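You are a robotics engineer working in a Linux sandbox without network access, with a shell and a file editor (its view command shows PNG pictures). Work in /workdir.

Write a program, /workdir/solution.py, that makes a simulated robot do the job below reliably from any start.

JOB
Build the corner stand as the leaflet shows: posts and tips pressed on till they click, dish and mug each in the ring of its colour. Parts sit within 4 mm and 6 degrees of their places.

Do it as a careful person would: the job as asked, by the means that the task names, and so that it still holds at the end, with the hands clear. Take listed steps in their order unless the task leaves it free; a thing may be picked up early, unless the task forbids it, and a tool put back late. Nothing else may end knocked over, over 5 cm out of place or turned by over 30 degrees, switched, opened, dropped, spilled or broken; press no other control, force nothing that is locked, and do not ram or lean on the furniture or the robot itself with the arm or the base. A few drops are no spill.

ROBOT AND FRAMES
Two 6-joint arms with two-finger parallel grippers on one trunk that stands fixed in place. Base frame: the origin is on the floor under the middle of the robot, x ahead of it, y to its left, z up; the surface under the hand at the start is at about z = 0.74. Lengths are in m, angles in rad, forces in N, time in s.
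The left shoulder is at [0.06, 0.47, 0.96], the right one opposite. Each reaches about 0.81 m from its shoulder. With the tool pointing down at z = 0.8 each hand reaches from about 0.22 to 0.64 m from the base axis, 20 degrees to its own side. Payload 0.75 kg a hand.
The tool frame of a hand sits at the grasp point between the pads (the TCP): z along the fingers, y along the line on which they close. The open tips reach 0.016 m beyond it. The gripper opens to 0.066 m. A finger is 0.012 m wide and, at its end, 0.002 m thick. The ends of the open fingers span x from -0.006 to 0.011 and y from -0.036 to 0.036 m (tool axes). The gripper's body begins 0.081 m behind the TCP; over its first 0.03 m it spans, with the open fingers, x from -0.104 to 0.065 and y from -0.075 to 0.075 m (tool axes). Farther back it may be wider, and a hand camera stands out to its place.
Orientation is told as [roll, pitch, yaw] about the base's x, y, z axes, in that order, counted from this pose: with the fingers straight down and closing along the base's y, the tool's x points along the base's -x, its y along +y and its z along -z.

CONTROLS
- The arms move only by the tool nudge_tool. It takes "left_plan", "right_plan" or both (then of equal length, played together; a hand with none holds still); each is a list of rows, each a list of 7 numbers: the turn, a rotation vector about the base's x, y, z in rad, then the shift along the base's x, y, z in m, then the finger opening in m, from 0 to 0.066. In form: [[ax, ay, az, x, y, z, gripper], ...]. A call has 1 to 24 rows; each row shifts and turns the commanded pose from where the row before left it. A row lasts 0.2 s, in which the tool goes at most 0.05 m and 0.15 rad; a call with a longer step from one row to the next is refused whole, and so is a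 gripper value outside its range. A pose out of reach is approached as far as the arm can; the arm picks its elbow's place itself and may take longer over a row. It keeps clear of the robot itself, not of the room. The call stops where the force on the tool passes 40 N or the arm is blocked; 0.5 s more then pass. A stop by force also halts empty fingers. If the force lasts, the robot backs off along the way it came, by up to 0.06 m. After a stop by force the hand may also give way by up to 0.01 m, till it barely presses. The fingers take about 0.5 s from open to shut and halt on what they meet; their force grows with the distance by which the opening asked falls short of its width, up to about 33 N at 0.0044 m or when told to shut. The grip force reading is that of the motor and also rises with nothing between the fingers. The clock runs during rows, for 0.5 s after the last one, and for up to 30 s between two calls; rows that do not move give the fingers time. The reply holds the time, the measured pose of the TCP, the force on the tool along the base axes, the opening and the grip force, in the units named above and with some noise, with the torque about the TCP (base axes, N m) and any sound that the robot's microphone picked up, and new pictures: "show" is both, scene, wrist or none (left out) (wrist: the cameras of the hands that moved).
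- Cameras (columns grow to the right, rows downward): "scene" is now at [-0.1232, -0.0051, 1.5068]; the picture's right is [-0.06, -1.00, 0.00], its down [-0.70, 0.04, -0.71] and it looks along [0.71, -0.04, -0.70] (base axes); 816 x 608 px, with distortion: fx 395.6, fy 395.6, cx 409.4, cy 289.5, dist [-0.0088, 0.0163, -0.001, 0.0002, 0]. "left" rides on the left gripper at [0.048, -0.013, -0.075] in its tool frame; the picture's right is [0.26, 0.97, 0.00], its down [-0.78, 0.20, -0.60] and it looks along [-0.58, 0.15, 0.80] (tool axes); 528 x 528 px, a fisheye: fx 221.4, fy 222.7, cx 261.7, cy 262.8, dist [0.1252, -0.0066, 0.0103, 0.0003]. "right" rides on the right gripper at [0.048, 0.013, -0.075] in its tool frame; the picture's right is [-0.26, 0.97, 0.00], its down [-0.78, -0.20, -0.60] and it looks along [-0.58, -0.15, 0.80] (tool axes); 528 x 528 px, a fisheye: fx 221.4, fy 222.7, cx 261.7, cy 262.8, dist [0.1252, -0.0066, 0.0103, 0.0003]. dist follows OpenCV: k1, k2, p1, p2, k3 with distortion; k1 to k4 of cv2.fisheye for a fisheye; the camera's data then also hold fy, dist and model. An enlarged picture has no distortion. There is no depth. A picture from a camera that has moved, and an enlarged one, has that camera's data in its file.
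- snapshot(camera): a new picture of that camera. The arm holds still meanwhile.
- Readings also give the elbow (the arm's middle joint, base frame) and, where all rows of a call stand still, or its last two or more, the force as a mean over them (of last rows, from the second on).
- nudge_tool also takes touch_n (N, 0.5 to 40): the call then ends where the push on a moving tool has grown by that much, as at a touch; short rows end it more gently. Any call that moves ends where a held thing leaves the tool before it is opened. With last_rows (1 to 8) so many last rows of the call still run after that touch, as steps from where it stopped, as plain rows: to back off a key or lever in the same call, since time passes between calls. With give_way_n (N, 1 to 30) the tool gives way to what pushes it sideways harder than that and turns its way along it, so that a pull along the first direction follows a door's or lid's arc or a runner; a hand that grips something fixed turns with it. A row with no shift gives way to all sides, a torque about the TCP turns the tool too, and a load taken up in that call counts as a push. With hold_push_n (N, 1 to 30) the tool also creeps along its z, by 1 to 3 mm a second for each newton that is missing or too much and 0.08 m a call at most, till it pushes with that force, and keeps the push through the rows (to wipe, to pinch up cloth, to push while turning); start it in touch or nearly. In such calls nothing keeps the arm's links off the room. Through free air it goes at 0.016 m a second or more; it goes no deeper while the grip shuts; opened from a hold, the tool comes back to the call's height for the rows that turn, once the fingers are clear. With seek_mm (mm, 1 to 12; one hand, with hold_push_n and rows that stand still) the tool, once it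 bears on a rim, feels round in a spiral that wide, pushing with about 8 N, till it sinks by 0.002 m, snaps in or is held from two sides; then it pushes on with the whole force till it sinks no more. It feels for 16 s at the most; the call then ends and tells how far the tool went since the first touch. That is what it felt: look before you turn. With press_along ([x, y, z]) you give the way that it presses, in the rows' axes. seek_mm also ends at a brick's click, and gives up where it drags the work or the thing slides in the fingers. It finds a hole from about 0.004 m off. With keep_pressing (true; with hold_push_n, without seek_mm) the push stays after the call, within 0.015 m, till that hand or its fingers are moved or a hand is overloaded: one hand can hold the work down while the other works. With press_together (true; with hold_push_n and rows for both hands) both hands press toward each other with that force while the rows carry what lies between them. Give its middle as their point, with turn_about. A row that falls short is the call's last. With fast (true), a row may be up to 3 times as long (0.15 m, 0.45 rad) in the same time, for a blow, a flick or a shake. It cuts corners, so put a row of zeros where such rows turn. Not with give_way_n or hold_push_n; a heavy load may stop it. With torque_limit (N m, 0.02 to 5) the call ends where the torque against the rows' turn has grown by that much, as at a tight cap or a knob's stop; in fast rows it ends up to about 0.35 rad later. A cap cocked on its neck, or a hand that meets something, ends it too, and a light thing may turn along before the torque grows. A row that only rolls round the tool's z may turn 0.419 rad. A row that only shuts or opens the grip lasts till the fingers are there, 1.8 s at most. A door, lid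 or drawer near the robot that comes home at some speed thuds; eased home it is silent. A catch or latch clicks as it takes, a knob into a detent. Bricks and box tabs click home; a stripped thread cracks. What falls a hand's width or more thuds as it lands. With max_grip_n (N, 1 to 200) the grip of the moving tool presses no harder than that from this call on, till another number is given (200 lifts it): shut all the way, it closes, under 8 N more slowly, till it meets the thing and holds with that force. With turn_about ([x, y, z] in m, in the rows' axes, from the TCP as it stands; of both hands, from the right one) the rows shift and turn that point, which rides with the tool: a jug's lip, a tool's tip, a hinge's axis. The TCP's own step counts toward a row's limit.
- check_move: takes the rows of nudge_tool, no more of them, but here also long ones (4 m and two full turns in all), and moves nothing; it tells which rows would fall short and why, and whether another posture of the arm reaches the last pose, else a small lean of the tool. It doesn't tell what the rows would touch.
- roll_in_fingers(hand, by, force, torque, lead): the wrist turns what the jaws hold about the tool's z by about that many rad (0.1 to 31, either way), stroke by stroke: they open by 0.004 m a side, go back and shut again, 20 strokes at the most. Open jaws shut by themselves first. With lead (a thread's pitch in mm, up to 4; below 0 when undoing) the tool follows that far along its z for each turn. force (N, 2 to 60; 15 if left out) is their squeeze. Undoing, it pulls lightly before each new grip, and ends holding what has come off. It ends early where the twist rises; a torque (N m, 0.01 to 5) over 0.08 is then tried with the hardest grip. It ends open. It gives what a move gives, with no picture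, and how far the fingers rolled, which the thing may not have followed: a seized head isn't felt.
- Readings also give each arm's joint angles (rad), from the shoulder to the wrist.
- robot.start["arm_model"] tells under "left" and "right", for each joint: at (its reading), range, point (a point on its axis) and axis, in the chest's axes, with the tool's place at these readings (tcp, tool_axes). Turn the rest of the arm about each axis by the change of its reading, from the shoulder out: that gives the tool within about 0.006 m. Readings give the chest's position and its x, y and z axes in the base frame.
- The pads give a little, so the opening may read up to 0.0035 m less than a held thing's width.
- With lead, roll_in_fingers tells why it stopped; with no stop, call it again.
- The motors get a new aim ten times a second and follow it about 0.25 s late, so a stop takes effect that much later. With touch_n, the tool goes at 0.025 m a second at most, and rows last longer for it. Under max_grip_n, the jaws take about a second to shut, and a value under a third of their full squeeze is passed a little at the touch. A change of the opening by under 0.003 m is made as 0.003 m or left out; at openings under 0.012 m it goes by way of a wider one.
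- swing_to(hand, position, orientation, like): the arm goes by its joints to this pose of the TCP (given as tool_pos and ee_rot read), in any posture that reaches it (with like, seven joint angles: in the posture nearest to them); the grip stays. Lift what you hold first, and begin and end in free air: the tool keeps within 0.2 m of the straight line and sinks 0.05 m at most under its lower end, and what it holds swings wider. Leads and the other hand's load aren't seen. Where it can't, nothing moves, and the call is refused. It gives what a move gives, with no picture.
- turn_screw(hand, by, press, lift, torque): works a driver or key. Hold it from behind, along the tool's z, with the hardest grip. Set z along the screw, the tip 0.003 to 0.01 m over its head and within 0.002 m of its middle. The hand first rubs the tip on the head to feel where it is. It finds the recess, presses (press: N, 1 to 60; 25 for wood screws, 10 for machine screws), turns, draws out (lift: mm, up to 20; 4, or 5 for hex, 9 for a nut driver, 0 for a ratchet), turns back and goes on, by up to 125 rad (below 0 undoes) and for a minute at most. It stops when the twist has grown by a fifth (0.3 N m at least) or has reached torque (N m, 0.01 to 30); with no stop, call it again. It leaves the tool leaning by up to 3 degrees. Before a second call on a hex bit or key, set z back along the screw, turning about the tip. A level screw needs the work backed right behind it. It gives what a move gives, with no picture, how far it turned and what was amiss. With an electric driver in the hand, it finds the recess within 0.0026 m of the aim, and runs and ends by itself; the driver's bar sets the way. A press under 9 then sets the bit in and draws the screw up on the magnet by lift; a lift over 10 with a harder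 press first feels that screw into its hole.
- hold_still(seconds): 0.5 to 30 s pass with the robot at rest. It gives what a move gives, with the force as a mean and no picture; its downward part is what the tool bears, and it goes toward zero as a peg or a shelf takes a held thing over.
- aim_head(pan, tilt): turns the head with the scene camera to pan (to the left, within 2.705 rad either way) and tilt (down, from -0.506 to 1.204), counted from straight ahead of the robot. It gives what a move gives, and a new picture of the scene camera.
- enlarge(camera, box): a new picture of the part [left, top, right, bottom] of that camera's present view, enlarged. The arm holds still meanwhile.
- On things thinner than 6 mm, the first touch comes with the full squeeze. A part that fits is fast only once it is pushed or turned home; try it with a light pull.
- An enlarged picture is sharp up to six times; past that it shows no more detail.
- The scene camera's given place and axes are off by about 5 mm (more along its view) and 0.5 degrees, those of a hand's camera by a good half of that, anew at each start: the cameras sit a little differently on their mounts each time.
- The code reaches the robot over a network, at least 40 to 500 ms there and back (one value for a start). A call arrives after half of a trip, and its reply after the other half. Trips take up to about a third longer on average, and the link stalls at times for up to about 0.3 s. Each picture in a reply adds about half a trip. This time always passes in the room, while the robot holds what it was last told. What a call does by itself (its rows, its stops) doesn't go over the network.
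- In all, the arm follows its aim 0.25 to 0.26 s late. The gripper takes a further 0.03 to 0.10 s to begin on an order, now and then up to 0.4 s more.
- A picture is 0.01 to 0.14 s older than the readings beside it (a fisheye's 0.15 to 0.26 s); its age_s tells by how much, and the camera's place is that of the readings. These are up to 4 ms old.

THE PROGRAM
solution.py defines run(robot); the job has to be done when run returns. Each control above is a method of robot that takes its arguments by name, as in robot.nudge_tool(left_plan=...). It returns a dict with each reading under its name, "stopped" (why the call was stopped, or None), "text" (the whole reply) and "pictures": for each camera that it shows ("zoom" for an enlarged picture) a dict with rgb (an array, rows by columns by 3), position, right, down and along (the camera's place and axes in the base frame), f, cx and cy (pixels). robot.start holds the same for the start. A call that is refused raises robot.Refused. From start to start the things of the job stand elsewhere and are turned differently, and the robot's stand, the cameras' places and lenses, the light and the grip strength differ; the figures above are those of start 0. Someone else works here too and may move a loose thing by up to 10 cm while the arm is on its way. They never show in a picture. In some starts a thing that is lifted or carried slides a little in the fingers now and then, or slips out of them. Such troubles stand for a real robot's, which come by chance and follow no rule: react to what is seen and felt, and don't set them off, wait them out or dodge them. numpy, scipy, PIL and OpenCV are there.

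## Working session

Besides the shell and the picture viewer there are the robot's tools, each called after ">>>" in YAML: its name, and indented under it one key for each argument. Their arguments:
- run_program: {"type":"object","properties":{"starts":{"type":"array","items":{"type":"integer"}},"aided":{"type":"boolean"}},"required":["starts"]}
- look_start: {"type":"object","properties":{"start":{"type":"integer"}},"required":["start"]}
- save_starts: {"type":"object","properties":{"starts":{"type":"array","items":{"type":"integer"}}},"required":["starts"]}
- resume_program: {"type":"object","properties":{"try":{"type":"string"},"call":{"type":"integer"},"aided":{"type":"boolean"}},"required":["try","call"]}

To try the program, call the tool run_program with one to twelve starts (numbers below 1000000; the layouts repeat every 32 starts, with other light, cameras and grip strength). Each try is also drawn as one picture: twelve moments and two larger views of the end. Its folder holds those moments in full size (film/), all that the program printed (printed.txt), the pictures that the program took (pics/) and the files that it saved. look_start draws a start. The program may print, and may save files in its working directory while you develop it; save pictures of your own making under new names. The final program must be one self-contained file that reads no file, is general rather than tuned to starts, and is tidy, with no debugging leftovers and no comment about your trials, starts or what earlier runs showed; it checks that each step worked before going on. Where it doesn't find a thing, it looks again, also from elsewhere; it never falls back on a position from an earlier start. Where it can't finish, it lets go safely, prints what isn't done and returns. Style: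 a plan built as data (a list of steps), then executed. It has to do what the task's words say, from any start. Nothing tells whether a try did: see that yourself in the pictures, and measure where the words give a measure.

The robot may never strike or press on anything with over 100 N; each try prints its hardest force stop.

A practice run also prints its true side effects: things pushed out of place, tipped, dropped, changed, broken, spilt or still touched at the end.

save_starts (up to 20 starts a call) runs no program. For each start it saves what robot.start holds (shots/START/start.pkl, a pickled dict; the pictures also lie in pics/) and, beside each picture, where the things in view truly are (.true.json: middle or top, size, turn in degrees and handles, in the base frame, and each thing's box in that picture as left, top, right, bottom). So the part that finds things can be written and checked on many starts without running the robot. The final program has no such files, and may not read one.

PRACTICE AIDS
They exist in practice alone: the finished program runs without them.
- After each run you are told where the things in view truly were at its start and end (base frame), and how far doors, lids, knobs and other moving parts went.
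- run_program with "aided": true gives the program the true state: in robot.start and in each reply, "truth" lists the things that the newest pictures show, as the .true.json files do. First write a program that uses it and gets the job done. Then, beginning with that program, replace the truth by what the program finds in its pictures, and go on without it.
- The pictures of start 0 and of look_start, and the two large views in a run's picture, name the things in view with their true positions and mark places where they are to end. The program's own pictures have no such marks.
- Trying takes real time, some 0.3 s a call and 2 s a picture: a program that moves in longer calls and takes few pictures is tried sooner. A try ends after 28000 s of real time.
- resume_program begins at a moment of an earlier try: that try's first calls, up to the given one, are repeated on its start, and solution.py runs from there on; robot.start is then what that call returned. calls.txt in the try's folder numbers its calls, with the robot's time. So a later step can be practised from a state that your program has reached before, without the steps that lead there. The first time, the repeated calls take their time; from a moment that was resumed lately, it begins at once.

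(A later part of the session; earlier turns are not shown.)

```bash
cd /workdir && cat src/e_arm.py
```

```text
# ----------------------------------------------------------------------------
# The arms
# ----------------------------------------------------------------------------

OPEN = 0.066
ROW_SHIFT, ROW_TURN, MAX_ROWS = 0.045, 0.135, 24
FINGERS_DOWN = about(Y, np.pi)

# Waist, shoulder, elbow, forearm roll, wrist and tool roll: all zero with the arm stretched straight ahead.
JOINT_AXES = (Z, Y, Y, X, Y, X)
JOINT_LOW = np.array([-2.0, -2.7, 0.45, -2.9, 0.22, -2.9])
JOINT_HIGH = np.array([2.0, -0.17, 2.7, 2.9, 2.12, 2.9])
SLACK = np.array([1.4, 11.0, 5.0, 2.2, 2.8, 1.8]) * 1e-3  # half of each joint's friction band, rad
STIFFNESS = np.array([76.0, 295.0, 295.0, 62.0, 125.0, 10.0])  # of each joint's motor, N m per rad


def leaning(heading, lean):
    """The tool's pose with the fingers leaning from straight down toward a heading."""
    return about(Z, heading) @ about(Y, -np.asarray(lean)) @ FINGERS_DOWN


class Linkage:
    """The kinematics of an arm."""

    def __init__(self, model, chest):
        joints = np.array([*np.array(model["point"])[[1, 3, 5]], model["tcp"]]) + chest
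        self.shoulder = joints[0]
        self.upper, self.fore, self.hand = norm(np.diff(joints, axis=0), axis=1)

    def frames(self, joints):
        """The frame at each joint, and last that of the tool."""
        frames = [pose(self.shoulder)]
        for axis, angle, length in zip(JOINT_AXES, joints.T, (0, self.upper, self.fore, 0, 0, self.hand)):
            frames.append(frames[-1] @ about(axis, angle) @ pose((length, 0, 0)))
        return frames[:-1] + [frames[-1] @ about(Y, np.pi / 2)]

    def tool(self, joints):
        return self.frames(joints)[-1]

    def joints(self, tools, least_bend=0.0):
        """The joint angles for poses of the tool; a pose out of reach is drawn in toward the shoulder."""
        x, y, z = (tools[..., :3, 3] - self.hand * tools[..., :3, Z] - self.shoulder).T
        cosine = (x * x + y * y + z * z - self.upper ** 2 - self.fore ** 2) / (2 * self.upper * self.fore)
        waist, bend = np.arctan2(y, x), np.arccos(np.clip(cosine, -1, np.cos(least_bend)))
        pitch = -np.arctan2(z, np.hypot(x, y)) - np.arctan2(np.sin(bend), self.upper / self.fore + np.cos(bend))
        wrist = about(Y, -pitch - bend) @ about(Z, -waist) @ tools @ about(Y, -np.pi / 2)
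        return np.stack([waist, pitch, bend, np.arctan2(wrist[..., 1, 0], -wrist[..., 2, 0]),
                         np.arccos(np.clip(wrist[..., 0, 0], -1, 1)),
                         np.arctan2(wrist[..., 0, 1], wrist[..., 0, 2])], -1)

    def jacobian(self, joints, point=(0, 0, 0)):
        """How a point of the tool moves and turns with each joint."""
        *frames, tool = self.frames(joints)
        axes = np.array([frame[:3, axis] for frame, axis in zip(frames, JOINT_AXES)])
        return np.vstack([np.cross(axes, apply(tool, point) - np.array(frames)[:, :3, 3]).T, axes.T])


class Arm:
    """One arm. Its `pose` is where the tool truly is: the readings, corrected by what the cameras saw."""

    def __init__(self, robot, name):
        self.robot, self.name, self.side = robot, name, 1 if name == "left" else -1
        self.linkage = Linkage(robot.start["arm_model"][name], np.array(robot.start["chest position"]))
        # The errors of the readings: in the joints, in the shoulder's place, in the tool's frame,
        # and one in the tool's frame that wanders as the arm moves.
        self.error, self.wander = np.zeros(21), spread(0.0012, 0.007)
        self.covariance = block_diag(np.diag(np.square([0.025, 0.01, 0.015, 0.06, 0.03, 0.03, 0.008, 0.008, 0.003])),
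                                     spread(0.003, 0.012), self.wander)
        self.hand, self.limbs = (Thing(kind, pose(), hand_solids(self.side, OPEN)) for kind in ("hand", "limbs"))
        self.held, self.clicked, self.joints, self.bad_postures = None, False, np.zeros(6), []
        self.read(robot.start)
        self.camera = Rig(inv(self.pose) @ camera_pose(robot.start["pictures"][name]))
        # The motors' aim lies beyond the joints by a sag, and by the friction band on the side last taken up.
        self.aim, self.sag, self.slack, self.opening = self.joints, np.zeros(6), np.zeros(6), OPEN

    @property
    def pose(self):
        return self.hand.pose

    def reading(self, name):
        return np.array(self.reply[f"{self.name}_{name}"], float)

    def read(self, reply):
        self.reply = reply
        self.clicked |= "snap" in str(reply.get("heard"))
        axes = Rotation.from_euler("xyz", self.reading("ee_rot")).as_matrix()
        joints = self.linkage.joints(pose(self.reading("tool_pos"), axes) @ FINGERS_DOWN)
        kept = np.exp(-norm(joints - self.joints))
        fade = np.r_[np.ones(15), np.full(6, kept)]
        self.error, self.covariance = fade * self.error, np.outer(fade, fade) * self.covariance
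        self.covariance[15:, 15:] += (1 - kept ** 2) * self.wander
        self.joints, self.gap = joints, float(self.reading("finger_gap"))
        before, self.hand.pose = self.pose, self.true_pose(joints)
        if self.held:
            self.held.pose = self.pose @ inv(before) @ self.held.pose
        self.hand.reshape(hand_solids(self.side, self.gap))
        self.limbs.reshape(limb_solids([frame[:3, 3] for frame in self.linkage.frames(joints + self.error[:6])[1:4]]))

    def tool_error(self):
        return twisted(pose(), self.error[9:15] + self.error[15:])

    def true_pose(self, joints):
        return pose(self.error[6:9]) @ self.linkage.tool(joints + self.error[:6]) @ self.tool_error()

    def joints_for(self, goals, least_bend=0.0):
        tools = pose(-self.error[6:9]) @ goals @ inv(self.tool_error())
        return self.linkage.joints(tools, least_bend + self.error[2]) - self.error[:6]

    def heading(self, point):
        x, y, _ = point - self.linkage.shoulder
        return np.arctan2(y, x)

    def bringing(self, frame, height):
        """The tool's pose that brings the held part to a height over a frame."""
        return raised(frame, height) @ inv(self.held.pose) @ self.pose

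    def error_slopes(self):
        axes = block_diag(self.pose[:3, :3], self.pose[:3, :3])
        return np.hstack([self.linkage.jacobian(self.joints + self.error[:6]), np.eye(6, 3), axes, axes])

    def doubt(self):
        """The covariance of the tool's true pose."""
        slopes = self.error_slopes()
        return slopes @ self.covariance @ slopes.T + spread(0.0002, 0.001)

    def looseness(self, slide):
        """The covariance of the held thing's pose; it slides between the pads more readily than across them."""
        axes, lever = self.pose[:3, :3], self.held.place - self.pose[:3, 3]
        carry = np.block([[axes, np.cross(axes.T, lever).T], [np.zeros((3, 3)), axes]])
        return carry @ np.diag(np.square([slide, 0.0007, slide, 0.025, 20 * slide, 0.025])) @ carry.T

    def learn(self, doubt_left):
        """Takes over a pose of the hand that was found in a picture."""
        slopes, doubt = self.error_slopes(), self.doubt()
        gain = self.covariance @ slopes.T @ inv(doubt)
        for _ in range(3):
            self.error = self.error + gain @ twist_between(self.true_pose(self.joints), self.pose)
        self.error[15:] += slopes[:, 15:].T @ twist_between(self.true_pose(self.joints), self.pose)
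        self.covariance = self.covariance - gain @ (doubt - doubt_left) @ gain.T

    def play(self, aims, free=True):
        """Leads the motors' aim through a list of joint angles."""
        rows, before = [], self.joints
        for aim in aims:
            twist = twist_between(self.linkage.tool(self.aim), self.linkage.tool(aim))
            count = int(max(norm(twist[:3]) / ROW_SHIFT, norm(twist[3:]) / ROW_TURN)) + 1
            rows += [[*map(float, np.roll(twist / count, 3)), float(self.opening)]] * count
            self.aim = aim
        for first in range(0, len(rows), MAX_ROWS):
            self.read(self.robot.nudge_tool(**{f"{self.name}_plan": rows[first:first + MAX_ROWS]}))
            stop = self.reply["stopped"] or next((key for key in self.reply if "out of reach" in key), None)
            if stop:
                self.aim, self.slack = self.joints + self.sag + self.strain(), np.zeros(6)
                raise Trouble(f"the {self.name} arm stopped: {stop}")
        if free:
            lag, moved = self.aim - self.joints - self.sag, self.joints - before
            excess = lag - np.where(moved * self.slack > 0.002, self.slack * SLACK, np.clip(lag, -SLACK, SLACK))
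            self.sag = self.sag + excess * (1.0 if norm(moved) > 0.15 else 0.5)

    def strain(self):
        """How far the motors' aim lies beyond the joints, going by the force that is read."""
        load = np.r_[self.reading("ft_force"), self.reading("torque")]
        return -self.linkage.jacobian(self.joints).T @ load / STIFFNESS

    def aims_along(self, path):
        """The aims that lead through a list of joint angles, with each joint's friction band taken up."""
        aims = []
        for joints, target in zip([self.joints, *path], path):
            self.slack = np.where(abs(target - joints) > 2e-4, np.sign(target - joints), self.slack)
            aims.append(target + self.sag + self.slack * SLACK)
        return aims

    def follow(self, path, free=True):
        """Goes through a list of joint angles and comes to rest gently."""
        *path, last, end = [self.joints, *path]
        self.play(self.aims_along([*path, last, *easing(last, end)][1:]), free)

    def move(self, goal, stride=0.02, free=True):
        """Goes to a true pose along a straight line."""
        twist = twist_between(self.pose, goal)
        count = int(max(norm(twist[:3]) / stride, norm(twist[3:]) / 0.08)) + 1
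        line = np.array([twisted(self.pose, twist * k / count) for k in range(1, count + 1)])
        path = self.joints_for(line, JOINT_LOW[2] - 0.05)
        if abs(np.diff([self.joints, *path], axis=0)).max() > 0.8:
            raise Trouble(f"the {self.name} wrist cannot follow a straight line here")
        self.follow(path, free)

    def settle(self, goal, point, across=0.0007, angle=0.025, tries=4):
        """Brings a point of the tool to where it would be at the goal, as nearly as a few small steps can."""
        tolerance = np.array([across, across, 0.002, angle, angle, angle])
        for _ in range(tries):
            miss = twist_between(self.pose @ pose(point), goal @ pose(point))
            if norm(miss[:2]) < across and (abs(miss) < tolerance).all():
                return
            jacobian = self.linkage.jacobian(self.joints + self.error[:6], point)
            step = self.least_step(jacobian / tolerance[:, None], miss / tolerance)
            self.play(easing(self.aim, np.where(step == 0, self.aim, self.aims_along([self.joints + step])[0])))

    def least_step(self, jacobian, miss):
        """The joints' step for a small miss; a joint turns back through its friction band only if it must."""
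        choices = []
        for still in itertools.product((False, True), repeat=2):
            moving, step = ~np.array([False, *still, False, False, False]), np.zeros(6)
            step[moving] = np.linalg.lstsq(jacobian[:, moving], miss, rcond=None)[0]
            scatter = moving * (0.0003 + 0.15 * abs(step) + 0.1 * SLACK * abs(np.sign(step) - self.slack))
            choices.append((norm(jacobian @ step - miss) ** 2 + norm(jacobian * scatter) ** 2, step))
        return min(choices, key=lambda choice: choice[0])[1]

    def press(self, goal, point, forces, least=0.0):
        """Presses down at a point of the tool with one force after the other, and keeps the tool straight over the goal.

        It ends early after a click, once the least force is reached, or where the tool sinks well below the goal.
        """
        def held():
            return self.joints_for(raised(goal, self.pose[2, 3] - goal[2, 3]))

        trim = np.zeros(6)
        for force in forces:
            levers = -self.linkage.jacobian(self.joints + self.error[:6], point)[Z]
            self.slack = np.clip(levers / 0.05, -1, 1) * (force > 0)
            aim = held() + self.sag + self.slack * SLACK + trim + force * levers / STIFFNESS
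            self.play(np.linspace(self.aim, aim, 4)[1:], free=False)
            LOG("press", self, force, goal)
            if (self.clicked and force >= least) or self.pose[2, 3] < goal[2, 3] - 0.007:
                return
            trim += 0.5 * (held() - self.joints)

    def grip(self, opening):
        self.opening = opening
        self.rest()

    def rest(self):
        self.play([self.aim], free=False)


def easing(start, end):
    return [start + share * (end - start) for share in (0.6, 0.9, 1.0)]
```

```bash
cd /workdir && cat src/f_scene.py
```

```text
# ----------------------------------------------------------------------------
# What is where
# ----------------------------------------------------------------------------

REACH_LOW, REACH_HIGH = np.array([0.17, -0.7]), np.array([0.87, 0.85])
CAMERA_DOUBT = spread(0.005, 0.01)
LOOK_ALIKES = [("tray",), ("leaflet",), FLAT, ("post",), ("mug",), ("dish",), ("tip",)]
SEEN = 0.35  # the least likeness of a thing that is taken to be there


def attitudes_of(kind):
    """Lists of the ways in which a thing may rest, the usual ones first."""
    if kind == "tray":
        return [upright(kind, 60)[:30]]
    if kind == "leaflet":
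        return [about(Z, np.linspace(-0.4, 0.4, 11))]
    if kind not in ROUND:
        return [upright(kind, 40)]
    if kind == "tip":
        return [[pose(), *lying(kind, 12)]]
    return [[pose()]] + ([lying(kind, 32)] if kind in LYING_RADIUS else [])


def sliding(thing, shift):
    """The covariance of a thing that may have slid on what it rests on; a lying post may have an end on something."""
    rise = shift / 2 if thing.kind == "post" and thing.lies else 1e-5
    return spread(shift, rise / thing.size, rise, shift / thing.size)


def spun(thing, rotation):
    """A thing's pose after a turn about its middle."""
    return pose(thing.centre, turn(rotation)) @ pose(-thing.centre) @ thing.pose


def overlapping(low, high, count):
    """Some spans that overlap and together reach from low to high."""
    marks = np.linspace(low, high, 2 * count + 2)
    return zip(marks[0::2], marks[3::2])


def overlaps(thing, others):
    """Whether a thing would stand where one of the others is."""
    spots = thing.centre[:2] + thing.size * DISC
    spots = spots[heights([thing], spots)[1] >= 0]
    return (heights(others, spots)[0] > thing.corners[:, Z].min() + 0.004).mean() > 0.08


class Scene:
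    """The things on the table, as the cameras have seen them."""

    def __init__(self, robot, arms):
        self.robot, self.arms = robot, arms
        self.table = Thing("table", pose((0.4, 0.08, TABLE_TOP)))
        self.things = [self.table]
        self.head = Rig(camera_pose(robot.start["pictures"]["scene"]))
        self.floors = [("table", "tray")]  # the kinds of things on which a round part may rest
        self.doubted = []  # places at which a hand's camera did not show what was expected

    @property
    def bodies(self):
        """The things and the arms."""
        return self.things + [body for arm in self.arms for body in (arm.hand, arm.limbs)]

    def of_kind(self, *kinds):
        return [thing for thing in self.things if thing.kind in kinds]

    def loose(self, *kinds):
        return [thing for thing in self.of_kind(*kinds) if not thing.holder]

    def missing(self, kind):
        return STOCK[kind] - len(self.of_kind(kind))

    def work_area(self):
        """The near right and the far left corner of the part of the table that the arms can reach."""
        corners = self.table.corners[:, :2]
        return np.maximum(corners.min(0) + 0.01, REACH_LOW), np.minimum(corners.max(0) - 0.01, REACH_HIGH)

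    def in_work_area(self, points):
        low, high = self.work_area()
        return ((points[:, :2] > low) & (points[:, :2] < high)).all(1)

    def aim_head(self):
        x, y, z = np.r_[np.mean(self.work_area(), axis=0), TABLE_TOP] - self.head.pose[:3, 3]
        reply = self.robot.aim_head(pan=float(np.arctan2(y, x)), tilt=float(np.arctan2(-z, np.hypot(x, y))))
        self.head.pose = camera_pose(reply["pictures"]["scene"])

    def view(self, arm=None, points=None):
        """A new picture by an arm's camera or else the head's, enlarged round some points if they are given."""
        camera, *carrier = (arm.name, arm.hand, arm.camera.pose) if arm else ("scene", self.head)
        if points is None:
            return View(self.robot.snapshot(camera=camera)["pictures"][camera], *carrier)
        whole = View(self.robot.start["pictures"][camera], *carrier)
        pixels = whole.project(points)
        size = whole.size * np.clip((np.ptp(pixels, axis=0) / whole.size).max() * 1.1, 1 / 6, 0.9)
        corner = np.clip((pixels.min(0) + pixels.max(0) - size) / 2, 0, whole.size - size)
        reply = self.robot.enlarge(camera=camera, box=[int(side) for side in (*corner, *(corner + size))])
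        return View(reply["pictures"]["zoom"], *carrier)

    def calibrate_camera(self, arm):
        """Finds how the camera sits on the hand, from where it shows the open fingertips."""
        pictures = [self.robot.start["pictures"][arm.name], self.robot.snapshot(camera=arm.name)["pictures"][arm.name]]
        views = [View(picture, arm.camera) for picture in pictures]
        fingers = Thing("fingers", pose(), fingertips(OPEN, "finger"))
        things = [fingers, Thing("backdrop", pose(), [box((-5, 5), (-5, 5), (0.3, 0.4), "paper")])]
        start, doubt = arm.camera.pose, spread(0.003, 0.004)
        hunt(views, things, [fingers], arm.camera, doubt)
        fit(views, things, [fingers], {arm.camera: doubt / 4}, (4, 3, 3), {arm.camera: start})
        LOG("camera", arm.name, twist_between(start, arm.camera.pose), likeness(views, things, [fingers]))

    def landmarks(self):
        return [thing for thing in self.of_kind(*STOCK) if thing.kind != "leaflet" and not thing.in_hand]

    def refine(self, views, head_doubt):
        """Lays all known things on the head's pictures, and so finds how the head truly stands."""
        landmarks = self.landmarks()
        fit(views, self.bodies, landmarks,
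            {self.head: head_doubt, **{thing: sliding(thing, 0.01) for thing in landmarks if not thing.holder}})

    def survey(self, zoom=1):
        """Checks from the head that every thing is where it was, and looks for those that are not."""
        tiles = itertools.product(*map(overlapping, *self.work_area(), (zoom, 4 * zoom)))
        views = [self.view(), *[self.view(points=level(list(itertools.product(*tile)), TABLE_TOP)) for tile in tiles]]
        if self.landmarks():
            self.follow_stand(views)
            self.refine(views, CAMERA_DOUBT / 25)
        for thing in filter(self.is_free, self.landmarks()):
            quality, share = self.sighting(views, thing)
            LOG("recheck", thing, quality, share)
            if quality < (1.3 * SEEN if thing.kind == "tray" else SEEN / 2) and share > 0.4:
                self.things.remove(thing)
        self.search(views)

    def follow_stand(self, views):
        """Finds the stand again, with all that is on it, if it has been moved."""
        for base in self.of_kind("base"):
            parts = [thing for thing in self.things if thing.moves_with(base)]
            before, best = base.pose, likeness(views, self.bodies, parts)[0]
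            if best < SEEN:
                for shift in (0.05, 0.015):
                    hunt(views[:1], self.bodies, parts, base, spread(shift, 1e-4, 1e-4, 4 * shift))
                if likeness(views, self.bodies, parts)[0] < best:
                    move_body(base, twist_between(base.pose, before), self.things)

    def sighting(self, views, thing):
        """The likeness of a thing to these views, and the share of its outline that nothing hides."""
        bodies = self.bodies + [thing] * (thing not in self.things)
        quality, count = likeness(views, bodies, [thing])
        quality *= colouring(max(views, key=lambda view: view.detail(thing.centre)), bodies, thing)
        return quality, count / (likeness(views, [self.table, thing], [thing])[1] + 1)

    def search(self, views):
        """Looks in these views for the things whose places are not known."""
        from_head = views[0].rig is self.head
        for kinds in LOOK_ALIKES if from_head else LOOK_ALIKES[2:]:
            floors = self.floors if kinds[0] in ROUND else [("table",)] if "tray" in kinds else self.floors[:1]
            for attitudes in attitudes_of(kinds[0]):
                if not any(map(self.missing, kinds)):
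                    break

                def guess(scanned):
                    return [thing for floor in floors for thing in self.guesses(kinds, attitudes, self.of_kind(*floor), scanned)]

                shown, guesses = views, guess(views[1:] if from_head and kinds[0] in ROUND else views[:1])
                if from_head and "tip" in kinds and self.arms:
                    shown = self.close_ups(guesses)
                    guesses = guess(shown)
                self.find(kinds, shown, guesses)
                if from_head and kinds[0] in ("tray", "base"):
                    self.refine(views, CAMERA_DOUBT)
                if "tray" in kinds:
                    self.settle_trays()

    def settle_trays(self):
        """Places the table by the trays, and forgets the parts that were taken to rest lower than a tray's floor."""
        trays = self.of_kind("tray")
        if not self.missing("tray"):
            self.table.pose = pose(np.mean([tray.place for tray in trays], axis=0))
        for part in self.loose(*PARTS):
            if self.is_free(part) and overlaps(part, trays):
                self.things.remove(part)

    def is_free(self, thing):
        """Whether a thing is not clicked fast and carries nothing."""
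        return not thing.fast and not any(other.holder is thing for other in self.things)

    def close_ups(self, things):
        views = []
        for thing in things:
            if not any(view.shows(view.project(thing.centre), 60) for view in views):
                views.append(self.view(points=thing.centre[None]))
        return views

    def guesses(self, kinds, attitudes, floors, views):
        """Things at the poses at which a quick scan of the views finds their outline best."""
        kind, count = kinds[0], 2 * sum(map(self.missing, kinds)) + 4
        scanned = [guess for view in views for guess in scan(view, self.bodies, floors, kind, attitudes, self.in_work_area)]
        chosen, places = [], 0
        for score, frame in sorted(scanned, key=lambda guess: -guess[0]):
            thing = Thing(kind, frame)
            near = [other for other in chosen if norm(other.centre - thing.centre) < 0.35 * thing.size + 0.005]
            if places == count or score < SEEN / 2:
                break
            if (len(near) < 4 and all(norm(twist_between(other.pose, frame)[3:]) > 0.7 for other in near)
                    and (kind not in ROUND or self.in_work_area(thing.corners).all())):
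                chosen.append(thing)
                places += not near
        return chosen

    def find(self, kinds, views, guesses):
        """Adds the best matches among some guesses for the missing things of kinds that have the same outline."""
        candidates = [Thing(kind, guess.pose) for guess in guesses for kind in kinds if self.missing(kind)]
        for thing in candidates:
            self.slide_to_fit(views, thing)

        def merit(thing):
            others = self.of_kind("tray") if thing.kind == "tray" else self.of_kind(*PARTS, "leaflet")
            if not self.missing(thing.kind) or overlaps(thing, others):
                return 0
            quality, share = self.sighting(views, thing)
            return quality * min(1, 2 * share) * 0.6 ** self.doubts(thing)

        while candidates:
            merits = {thing: merit(thing) for thing in candidates}
            best = max(merits, key=merits.get)
            LOG("found", best.kind, merits[best], best, False, sorted(merits.values())[::-1])
            if merits[best] < (0.7 * SEEN if best.kind == "tray" else SEEN):
                return
            self.things.append(best)
            candidates = [thing for thing in candidates if thing is not best and merits[thing] > SEEN / 2]

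    def slide_to_fit(self, views, thing, arm=None):
        """Slides a resting thing, or one that an arm holds, to where it fits the views best; gives its likeness there."""
        bodies = self.bodies + [thing] * (thing not in self.things)
        doubt = arm.looseness if arm else functools.partial(sliding, thing)
        hunt(views, bodies, [thing], thing, doubt(0.002 + 0.06 * thing.size), 0.25)
        fit(views, bodies, [thing], {thing: doubt(0.004)}, (5, 3))
        return likeness(views, bodies, [thing])[0]

    def choose_way_round(self, views, part, other_ways, arm=None):
        """Takes a part to be another way round than thought, if that fits the views clearly better."""
        fits = []
        for part.pose in (part.pose, *other_ways):
            fits.append((self.slide_to_fit(views, part, arm) - 0.1 * bool(fits), part.pose))
        LOG("ways", np.round([fitted[0] for fitted in fits], 2))
        part.pose = max(fits, key=lambda fitted: fitted[0])[1]

    def doubts(self, thing):
        return sum(norm(thing.centre - place) < 0.008 for place in self.doubted)

    def doubt(self, thing):
        """Notes that a thing may not be where it was seen; a small one on the table is then looked for anew."""
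        self.doubted.append(thing.centre)
        if thing.kind in ROUND and not thing.holder and thing.corners[:, Z].min() < TABLE_TOP + 0.01:
            self.things.remove(thing)

    def look(self, arm, part=None, support=None):
        """Finds from an arm's camera where its hand truly is, and where the things near it are.

        The part is the one that the hand is about to take, holds or has let go. Unless it stands on the table,
        the head's camera looks at it from a second side.
        """
        arm.rest()
        views = [self.view(arm)]
        landmarks = [thing for thing in self.landmarks() if norm(thing.centre - views[0].eye) < 0.35 + thing.size]
        starts = {body: body.pose for body in (self.head, *self.bodies)}
        priors = {arm.hand: arm.doubt(), **{thing: sliding(thing, 0.0015) for thing in landmarks if not thing.holder}}
        hunt(views, self.bodies, landmarks, arm.hand, 2 * arm.doubt())
        if part and (support or part.in_hand or part.lies):
            views.append(self.view(points=np.vstack([thing.corners for thing in (part, support) if thing])))
            priors[self.head] = CAMERA_DOUBT / 10
            if support and support.holder:
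                priors[support] = sliding(support, 0.0005)
            fit(views, self.bodies, [thing for thing in landmarks if thing is not part], priors, (6,), starts)
        if part:
            priors[part] = self.hunt_held(views, arm) if part.in_hand else self.hunt_resting(views, part, support)
        subjects = landmarks + [part] * (part not in (None, *landmarks))
        doubts = fit(views, self.bodies, subjects, priors,
                     starts={body: frame for body, frame in starts.items() if body is not part})
        LOG("look", self, arm, part, views, subjects, starts,
            (likeness(views[:1], self.bodies, landmarks)[0], likeness(views, self.bodies, [part])[0] if part else 1))
        unseen = self.unseen(views, landmarks, part, support)
        # What is only seen in passing keeps the place that the head found for it.
        updated = [] if unseen else [arm.hand, part, support and support.root]
        for body, frame in starts.items():
            if body is self.head or not any(body.moves_with(other) for other in updated):
                body.pose = frame
        if unseen:
            raise Trouble(f"the {arm.name} camera does not show the {unseen} where expected")
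        arm.learn(doubts[arm.hand] + spread(0.0004, 0.002))
        if part and part.pose[:3, Z] @ starts[part][:3, Z] < 0.9:
            raise Trouble(f"the {part.kind} is another way round")
        return views

    def hunt_held(self, views, arm):
        """Finds a held part again if it has slid in the fingers, and gives the covariance of its pose."""
        part, slide = arm.held, 0.001
        for reach in (0.003, 0.01):
            expected, before = part.pose, likeness(views, self.bodies, [part])[0]
            if reach > 0.003 and before > SEEN:
                break
            hunt(views, self.bodies, [part], part, arm.looseness(reach))
            if likeness(views, self.bodies, [part])[0] > before + 0.15:
                slide = 0.003
            else:
                part.pose = expected
        if part.kind == "tip" and likeness(views, self.bodies, [part])[0] < 0.6:
            self.choose_way_round(views, part, [spun(part, k * np.pi / 2 * arm.pose[:3, Y]) for k in (1, 2, 3)], arm)
        return arm.looseness(slide)

    def hunt_resting(self, views, part, support):
        """Finds a resting part, and which way round a lying one is; gives the covariance of its pose."""
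        doubt = spread(0.002, 0.03) if support else sliding(part, 0.004)
        hunt(views, self.bodies, [part], part, doubt)
        if part.kind == "tip" and not support:
            floor = part.centre - (LYING_RADIUS["tip"] if part.lies else part.middle[Z]) * UP
            self.choose_way_round(views, part, pose(floor) @ attitudes_of("tip")[0])
        elif part.lies:
            self.choose_way_round(views, part, [spun(part, np.pi * UP)])
        return doubt

    def unseen(self, views, landmarks, part, support):
        """Names what the views ought to show and do not; away from the table the other parts do not matter."""
        quality, count = likeness(views[:1], self.bodies, [thing for thing in landmarks
                                                           if not support or thing.root is support.root])
        if quality < SEEN and (count > 40 or not support):
            return "things near it"
        others = [thing for thing in landmarks if not (support or thing.holder or self.doubts(thing))]
        for thing in filter(None, [part, support, *others]):
            quality, count = likeness(views, self.bodies, [thing])
            if thing is part:
                gone = quality < (SEEN / 2 if support or part.in_hand else SEEN)
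            else:
                gone = count > 40 and quality < (SEEN if thing is support else SEEN / 4)
            if gone:
                self.doubt(thing)
                return thing.kind
        return None
```

```bash
cd /workdir && cat src/g_routes.py
```

```text
# ----------------------------------------------------------------------------
# Grasps, and routes from where a part is to its seat
# ----------------------------------------------------------------------------

# The ways to hold each round part: the width between the fingers, how far off the axis and how high they hold it,
# how far beyond the TCP, and what that costs.
HOLDS = {"post": [(0.018, 0, 0.068, 0.002, 0.0), (0.018, 0, 0.068, 0.011, 0.5)],
         "tip": [(0.02, 0, 0.0145, 0.009, 0.0), (0.02, 0, 0.012, 0.011, 0.5)],
         "dish": [(0.056, 0, 0.016, 0.009, 0.5), (WALL, 0.0265, 0.016, 0.009, 0.0), (WALL, -0.0265, 0.016, 0.009, 0.0)],
         "mug": [(0.048, 0, 0.052, 0.002, 0.0), (0.048, 0, 0.06, 0.011, 0.8)]}
RELAY_COST = 5.0


class Grasp(NamedTuple):
    tool: np.ndarray    # the tool's pose in the part's frame
    width: np.ndarray   # of the part between the fingers
    cost: np.ndarray


class Route(NamedTuple):
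    cost: float
    part: Thing
    arm: Arm
    tool: np.ndarray    # the tool's pose as it takes the part
    width: float
    ghosts: list        # if the part is only set aside: things that it is to keep clear of, though they are not there


def cheapest(routes):
    return min(routes, key=lambda route: route.cost)


def opening_for(width):
    return np.minimum(width + 0.02, OPEN) * (width > 0)


def grasps_of(kind):
    """All the grasps of a part: a round one is held by its sides or its wall, a shelf by its wall."""
    def fingers_at(point, heading, leans, depth, width, costs):
        return pose(point) @ leaning(heading, leans) @ pose((-0.003, 0, -depth)), np.full(len(leans), width), costs

    families = []
    for width, aside, height, depth, cost in HOLDS.get(kind, ()):
        leans = np.arange(-3.1, 3.15, 0.1) if kind in ("post", "tip") else np.arange(-0.3, 1.0 if aside else 1.5, 0.05)
        families.append(fingers_at((0, aside, height), 0, leans, depth, width, cost + np.minimum((leans - 0.35) ** 2, 1.5)))
    if kind not in HOLDS:
        leans, wall = np.arange(-0.3, 0.75, 0.1), quadrant(WALL / 2)
        for start, end, share in ((0, 1, 0.42), (0, 1, 0.54), (-1, 0, 0.58), (-1, 0, 0.46), (4, 5, 0.5), (9, 10, 0.5)):
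            along = wall[end] - wall[start]
            families += [fingers_at((*wall[start] + share * along, 0.022), np.arctan2(y, x), leans, 0.009, WALL, (leans - 0.2) ** 2)
                         for x, y in (along, -along)]
    return Grasp(*map(np.concatenate, zip(*families)))


def pushes_on(part):
    """The ways to press on a part's top with the shut fingers leaning so far that the outer side of one lies level."""
    leans, sides = np.array(list(itertools.product((1.04, 1.11, 1.18), (-1, 1)))).T
    backs = FINGER_BACK * np.c_[np.ones(6), -sides, np.ones(6)]
    return Grasp(pose(2 * part.middle) @ leaning(0, leans) @ about(Z, sides * np.pi / 2) @ pose(-backs),
                 np.zeros(6), 5 * (1.18 - leans))


def same_poses(kind, frame):
    """The poses in which a part looks as it does in this one, and in which the fingers can get round it."""
    return frame @ all_round(1 if kind not in ROUND else 24 if abs(frame[2, 2]) > 0.5 else 2)


def surface_points(solid, spacing):
    points = []
    for a, b, c in solid.corners()[ConvexHull(solid.corners()).simplices]:
        count = int(max(norm(b - a), norm(c - a), norm(c - b)) / spacing * 1.5) + 1
        points += [a + (i * (b - a) + j * (c - a)) / count for i in range(count + 1) for j in range(count + 1 - i)]
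    points = np.array(points)
    return np.vstack([solid.corners(), points[np.unique(points // spacing, axis=0, return_index=True)[1]]])


@functools.cache
def hand_points(side):
    """Points on the shut hand, how they move as it opens, and the distance that each is to keep."""
    parts = list(map(surface_points, hand_solids(side, 0), (0.005, 0.005, 0.012, 0.012, 0.02, 0.028, 0.02, 0.014)))
    points = np.vstack(parts)
    parting = np.repeat([-0.5, 0.5, -0.5, 0.5, 0, 0, 0, 0], list(map(len, parts)))
    return points, np.outer(parting, (0, 1, 0)), 0.08 * (FINGER[0][2] - points[:, Z])


class Terrain:
    """The things as seen from straight above: how high they reach, and how much room there is beside them."""

    CELL, LAYER = 0.0025, 0.003
    CORNER = REACH_LOW - 0.05

    def __init__(self, things):
        self.cells = np.stack(np.meshgrid(*map(np.arange, self.CORNER, REACH_HIGH + 0.1, [self.CELL] * 2), indexing="ij"), -1)
        self.height = heights(things, self.cells.reshape(-1, 2))[0].reshape(self.cells.shape[:2])
        levels = np.arange(TABLE_TOP + 1e-4, self.height.max() + self.LAYER, self.LAYER)
        self.beside = np.array([cv2.distanceTransform((self.height < z).astype(np.uint8), cv2.DIST_L2, 5).clip(0, 255)
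                                .astype(np.uint8) for z in levels])

    def room_at(self, points):
        """How far each point could be moved sideways before it met something."""
        row, column = np.moveaxis(np.clip((points[..., :2] - self.CORNER) / self.CELL + 0.5, 0,
                                          np.array(self.height.shape) - 1).astype(int), -1, 0)
        layer = np.clip((points[..., Z] - TABLE_TOP) / self.LAYER + 1, 0, len(self.beside) - 1).astype(int)
        return np.where(points[..., Z] > self.height[row, column], self.beside[layer, row, column] - 0.5, -1) * self.CELL

    def room(self, arm, joints, opening, under=0.001, load=np.zeros((0, 3))):
        """The room round an arm in each posture, with some points that it carries and a gap kept under it all."""
        points, parting, margins = hand_points(arm.side)
        _, _, elbow, wrist, *_ = arm.linkage.frames(joints + arm.error[:6])
        forearm = np.linspace(elbow[:, :3, 3], wrist[:, :3, 3], 12, axis=1)
        tools = arm.true_pose(joints)
        points = np.hstack([apply(tools, points + np.multiply.outer(opening, parting)), apply(tools, load), forearm])
        margins = np.r_[margins, np.zeros(len(load)), np.full(12, 0.05)]
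        return (self.room_at(points - np.outer(margins + under, UP)) - margins).min(1)

    def free_spots(self, radius):
        """Places among the things, and so surely over the table, where the floor is level and clear all round."""
        outline = self.cells[self.height > TABLE_TOP + 0.001]
        sides = ConvexHull(outline).equations
        disc = cv2.getStructuringElement(cv2.MORPH_ELLIPSE, (2 * int(radius / self.CELL) + 1,) * 2)
        free = ((cv2.dilate(self.height, disc) - cv2.erode(self.height, disc) < 0.001) & (self.height < TABLE_TOP + 0.007)
                & (self.cells @ sides[:, :2].T + sides[:, 2] < -0.02).all(-1))
        spots, depths = np.dstack([self.cells, self.height])[free], cv2.distanceTransform(free.astype(np.uint8), cv2.DIST_L2, 5)[free]
        chosen = []
        while len(spots):
            chosen.append(spots[depths.argmax()])
            apart = norm(spots - chosen[-1], axis=1) > 0.045
            spots, depths = spots[apart], depths[apart]
        return chosen

    def path(self, arm, goal, opening):
        """Joint angles that lead straight up, across at the least safe height, and straight down to the goal."""
        load = np.zeros((0, 3))
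        if arm.held:
            load = apply(inv(arm.pose) @ arm.held.pose, np.vstack([surface_points(s, 0.012) for s in arm.held.solids]))
        for height in max(arm.pose[2, 3], goal[2, 3]) + np.arange(0, 0.4, 0.025):
            up, down = (arm.joints_for(raised(end, np.linspace(0, height - end[2, 3], int((height - end[2, 3]) / 0.025) + 2)),
                                       JOINT_LOW[2]).clip(JOINT_LOW - 0.1, JOINT_HIGH) for end in (arm.pose, goal))
            across = np.linspace(up[-1], down[-1], int(max(abs(down[-1] - up[-1]) / (0.045, 0.06, 0.1, 0.12, 0.12, 0.12))) + 2)
            path = np.vstack([up[1:], across[1:], down[-2::-1]])
            if self.room(arm, across, opening, 0.025, load).min() > 0.025 and abs(np.diff(path, axis=0)).max() < 0.6:
                return path
        raise Trouble(f"the {arm.name} arm has no free way")


class Planner:
    """Chooses the arm, the grasp and any stops on the table by which a part gets to its seat."""

    def __init__(self, scene, part, seat, ghosts=(), leniency=0.0):
        self.arms, self.part, self.seats = scene.arms, part, same_poses(part.kind, seat)
        self.grasps, self.ghosts, self.leniency = grasps_of(part.kind), ghosts, leniency
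        others = [thing for thing in scene.things if thing is not part]
        self.now = Terrain(others)
        self.later = Terrain([*others, *ghosts]) if ghosts else self.now

    def costs(self, terrain, arm, frames, grasps, leniency):
        """How awkward it is to hold the part in each frame by each grasp; infinite where it can't be done."""
        tools, openings = (frames[:, None] @ grasps.tool).reshape(-1, 4, 4), np.tile(opening_for(grasps.width), len(frames))
        wrists = tools[:, :2, 3] - arm.linkage.hand * tools[:, :2, Z]
        usable = np.flatnonzero((tools[:, 2, Z] < -0.25) & (norm(wrists, axis=1) > WRIST_TO_TRUNK))
        costs = np.full(len(tools), np.inf)
        margin = np.array([0.0, 0.02, 0.05, 0.15, 0.08, 0.15]) * (1 - leniency)
        for height in (0.025, 0.0):
            joints = arm.joints_for(raised(tools[usable], height)).reshape(-1, 6)
            within = ((joints > JOINT_LOW + margin) & (joints < JOINT_HIGH - margin)).all(1)
            usable, joints = usable[within], joints[within]
        for some in np.array_split(np.arange(len(usable)), len(usable) // 300 + 1) if len(usable) else ():
            room = terrain.room(arm, joints[some], openings[usable[some]], 0.001 - 0.002 * leniency)
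            _, _, bend, roll, wrist, spin = joints[some].T
            costs[usable[some]] = np.where(
                room < 0.003 - 0.002 * leniency, np.inf,
                (0.006 / room.clip(0.001, 0.02)) ** 2 + (np.maximum(0.95 - bend, 0) / 0.33) ** 2
                + (np.maximum(0.7 - wrist, 0) / 0.35) ** 2 + 0.6 * roll ** 2 + 0.08 * spin ** 2
                + sum(1.5 * np.exp(-(norm(joints[some] - bad, axis=1) / 0.4) ** 2) for bad in arm.bad_postures))
        return costs.reshape(len(frames), len(grasps.tool))

    def direct(self):
        """For each arm and grasp: the cost of going straight to the seat."""
        return {arm: self.costs(self.later, arm, self.seats, self.grasps, self.leniency).min(0) + self.grasps.cost
                for arm in self.arms}

    def relays(self):
        """Poses in which the part may be put down, the cost of going on from each, and the cost for each arm
        and grasp of going by way of them."""
        kind = self.part.kind
        attitudes = [pose()] if kind in ROUND else list(upright(kind, 12))
        if self.part.pose[2, 2] < 0.5 and kind in LYING_RADIUS:
            attitudes += list(lying(kind, 12))
        spots = np.repeat(self.later.free_spots(0.7 * self.part.size + 0.01), len(attitudes), axis=0)
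        if not len(spots):
            raise Trouble(f"there is no room to put the {kind} down")
        stops = [same_poses(kind, pose(spot) @ attitude) for spot, attitude in zip(spots, itertools.cycle(attitudes))]
        sizes = [len(stop) for stop in stops]
        hard_to_see = 1.5 * (kind == "tip") * (spots[:, Z] < TABLE_TOP + 0.002)  # wood on wood
        reach = {arm: np.minimum.reduceat(self.costs(self.later, arm, np.vstack(stops), self.grasps, self.leniency),
                                          np.cumsum(sizes) - sizes) for arm in self.arms}
        relayed = self.direct
        for _ in range(3):
            rest = RELAY_COST + hard_to_see + np.min([(reach[arm] + np.minimum(self.direct[arm], relayed[arm])).min(1)
                                                      for arm in self.arms], axis=0)
            relayed = {arm: (reach[arm] + rest[:, None]).min(0) + self.grasps.cost for arm in self.arms}
        return np.vstack(stops), np.repeat(rest, sizes), relayed

    def best(self, frame, grasps, onward, terrain):
        """The best of some grasps of the part in a frame, given for each arm and grasp the cost of going on."""
        frames, routes = same_poses(self.part.kind, frame), []
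        for arm in self.arms:
            costs = self.costs(terrain, arm, frames, grasps, self.leniency) + onward[arm]
            which, grasp = np.unravel_index(costs.argmin(), costs.shape)
            routes.append(Route(costs.min(), self.part, arm, frames[which] @ grasps.tool[grasp], grasps.width[grasp], self.ghosts))
        return cheapest(routes)

    def pick(self, onward, terrain):
        return self.best(self.part.pose, self.grasps, onward, terrain)

    def push(self):
        pushes = pushes_on(self.part)
        return self.best(self.seats[0], pushes, dict.fromkeys(self.arms, pushes.cost), self.now)

    def straight(self):
        return self.pick(self.direct, self.now)

    def relayed(self):
        return self.pick(self.relays[2], self.now)

    def hemmed_in(self):
        """Whether the part will be hard to take once the ghosts are there."""
        anywhere = dict.fromkeys(self.arms, self.grasps.cost)
        return self.pick(anywhere, self.later).cost > self.pick(anywhere, self.now).cost + RELAY_COST

    def place(self, arm, to_seat):
        """Where a held part is to go next: its pose there and, unless that is its seat, how far over it it is let go."""
        def costs_at(frames):
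            return self.costs(self.later, arm, frames, grasp, 1.0)[:, 0]

        grasp = Grasp((inv(self.part.pose) @ arm.pose)[None], np.array([arm.gap]), 0.0)
        seat_costs = costs_at(self.seats) + (0 if to_seat else np.inf)
        if seat_costs.min() > RELAY_COST + 3:
            stops, rest, _ = self.relays
            for fall in (0.0, 0.008, 0.016, 0.03):
                costs = costs_at(raised(stops, fall)) + np.minimum(rest, 100) + 200 * bool(fall)
                if costs.min() < seat_costs.min():
                    return stops[costs.argmin()], fall
        if np.isinf(seat_costs.min()):
            raise Trouble(f"there is no place for the {self.part.kind}")
        return self.seats[seat_costs.argmin()], None
```

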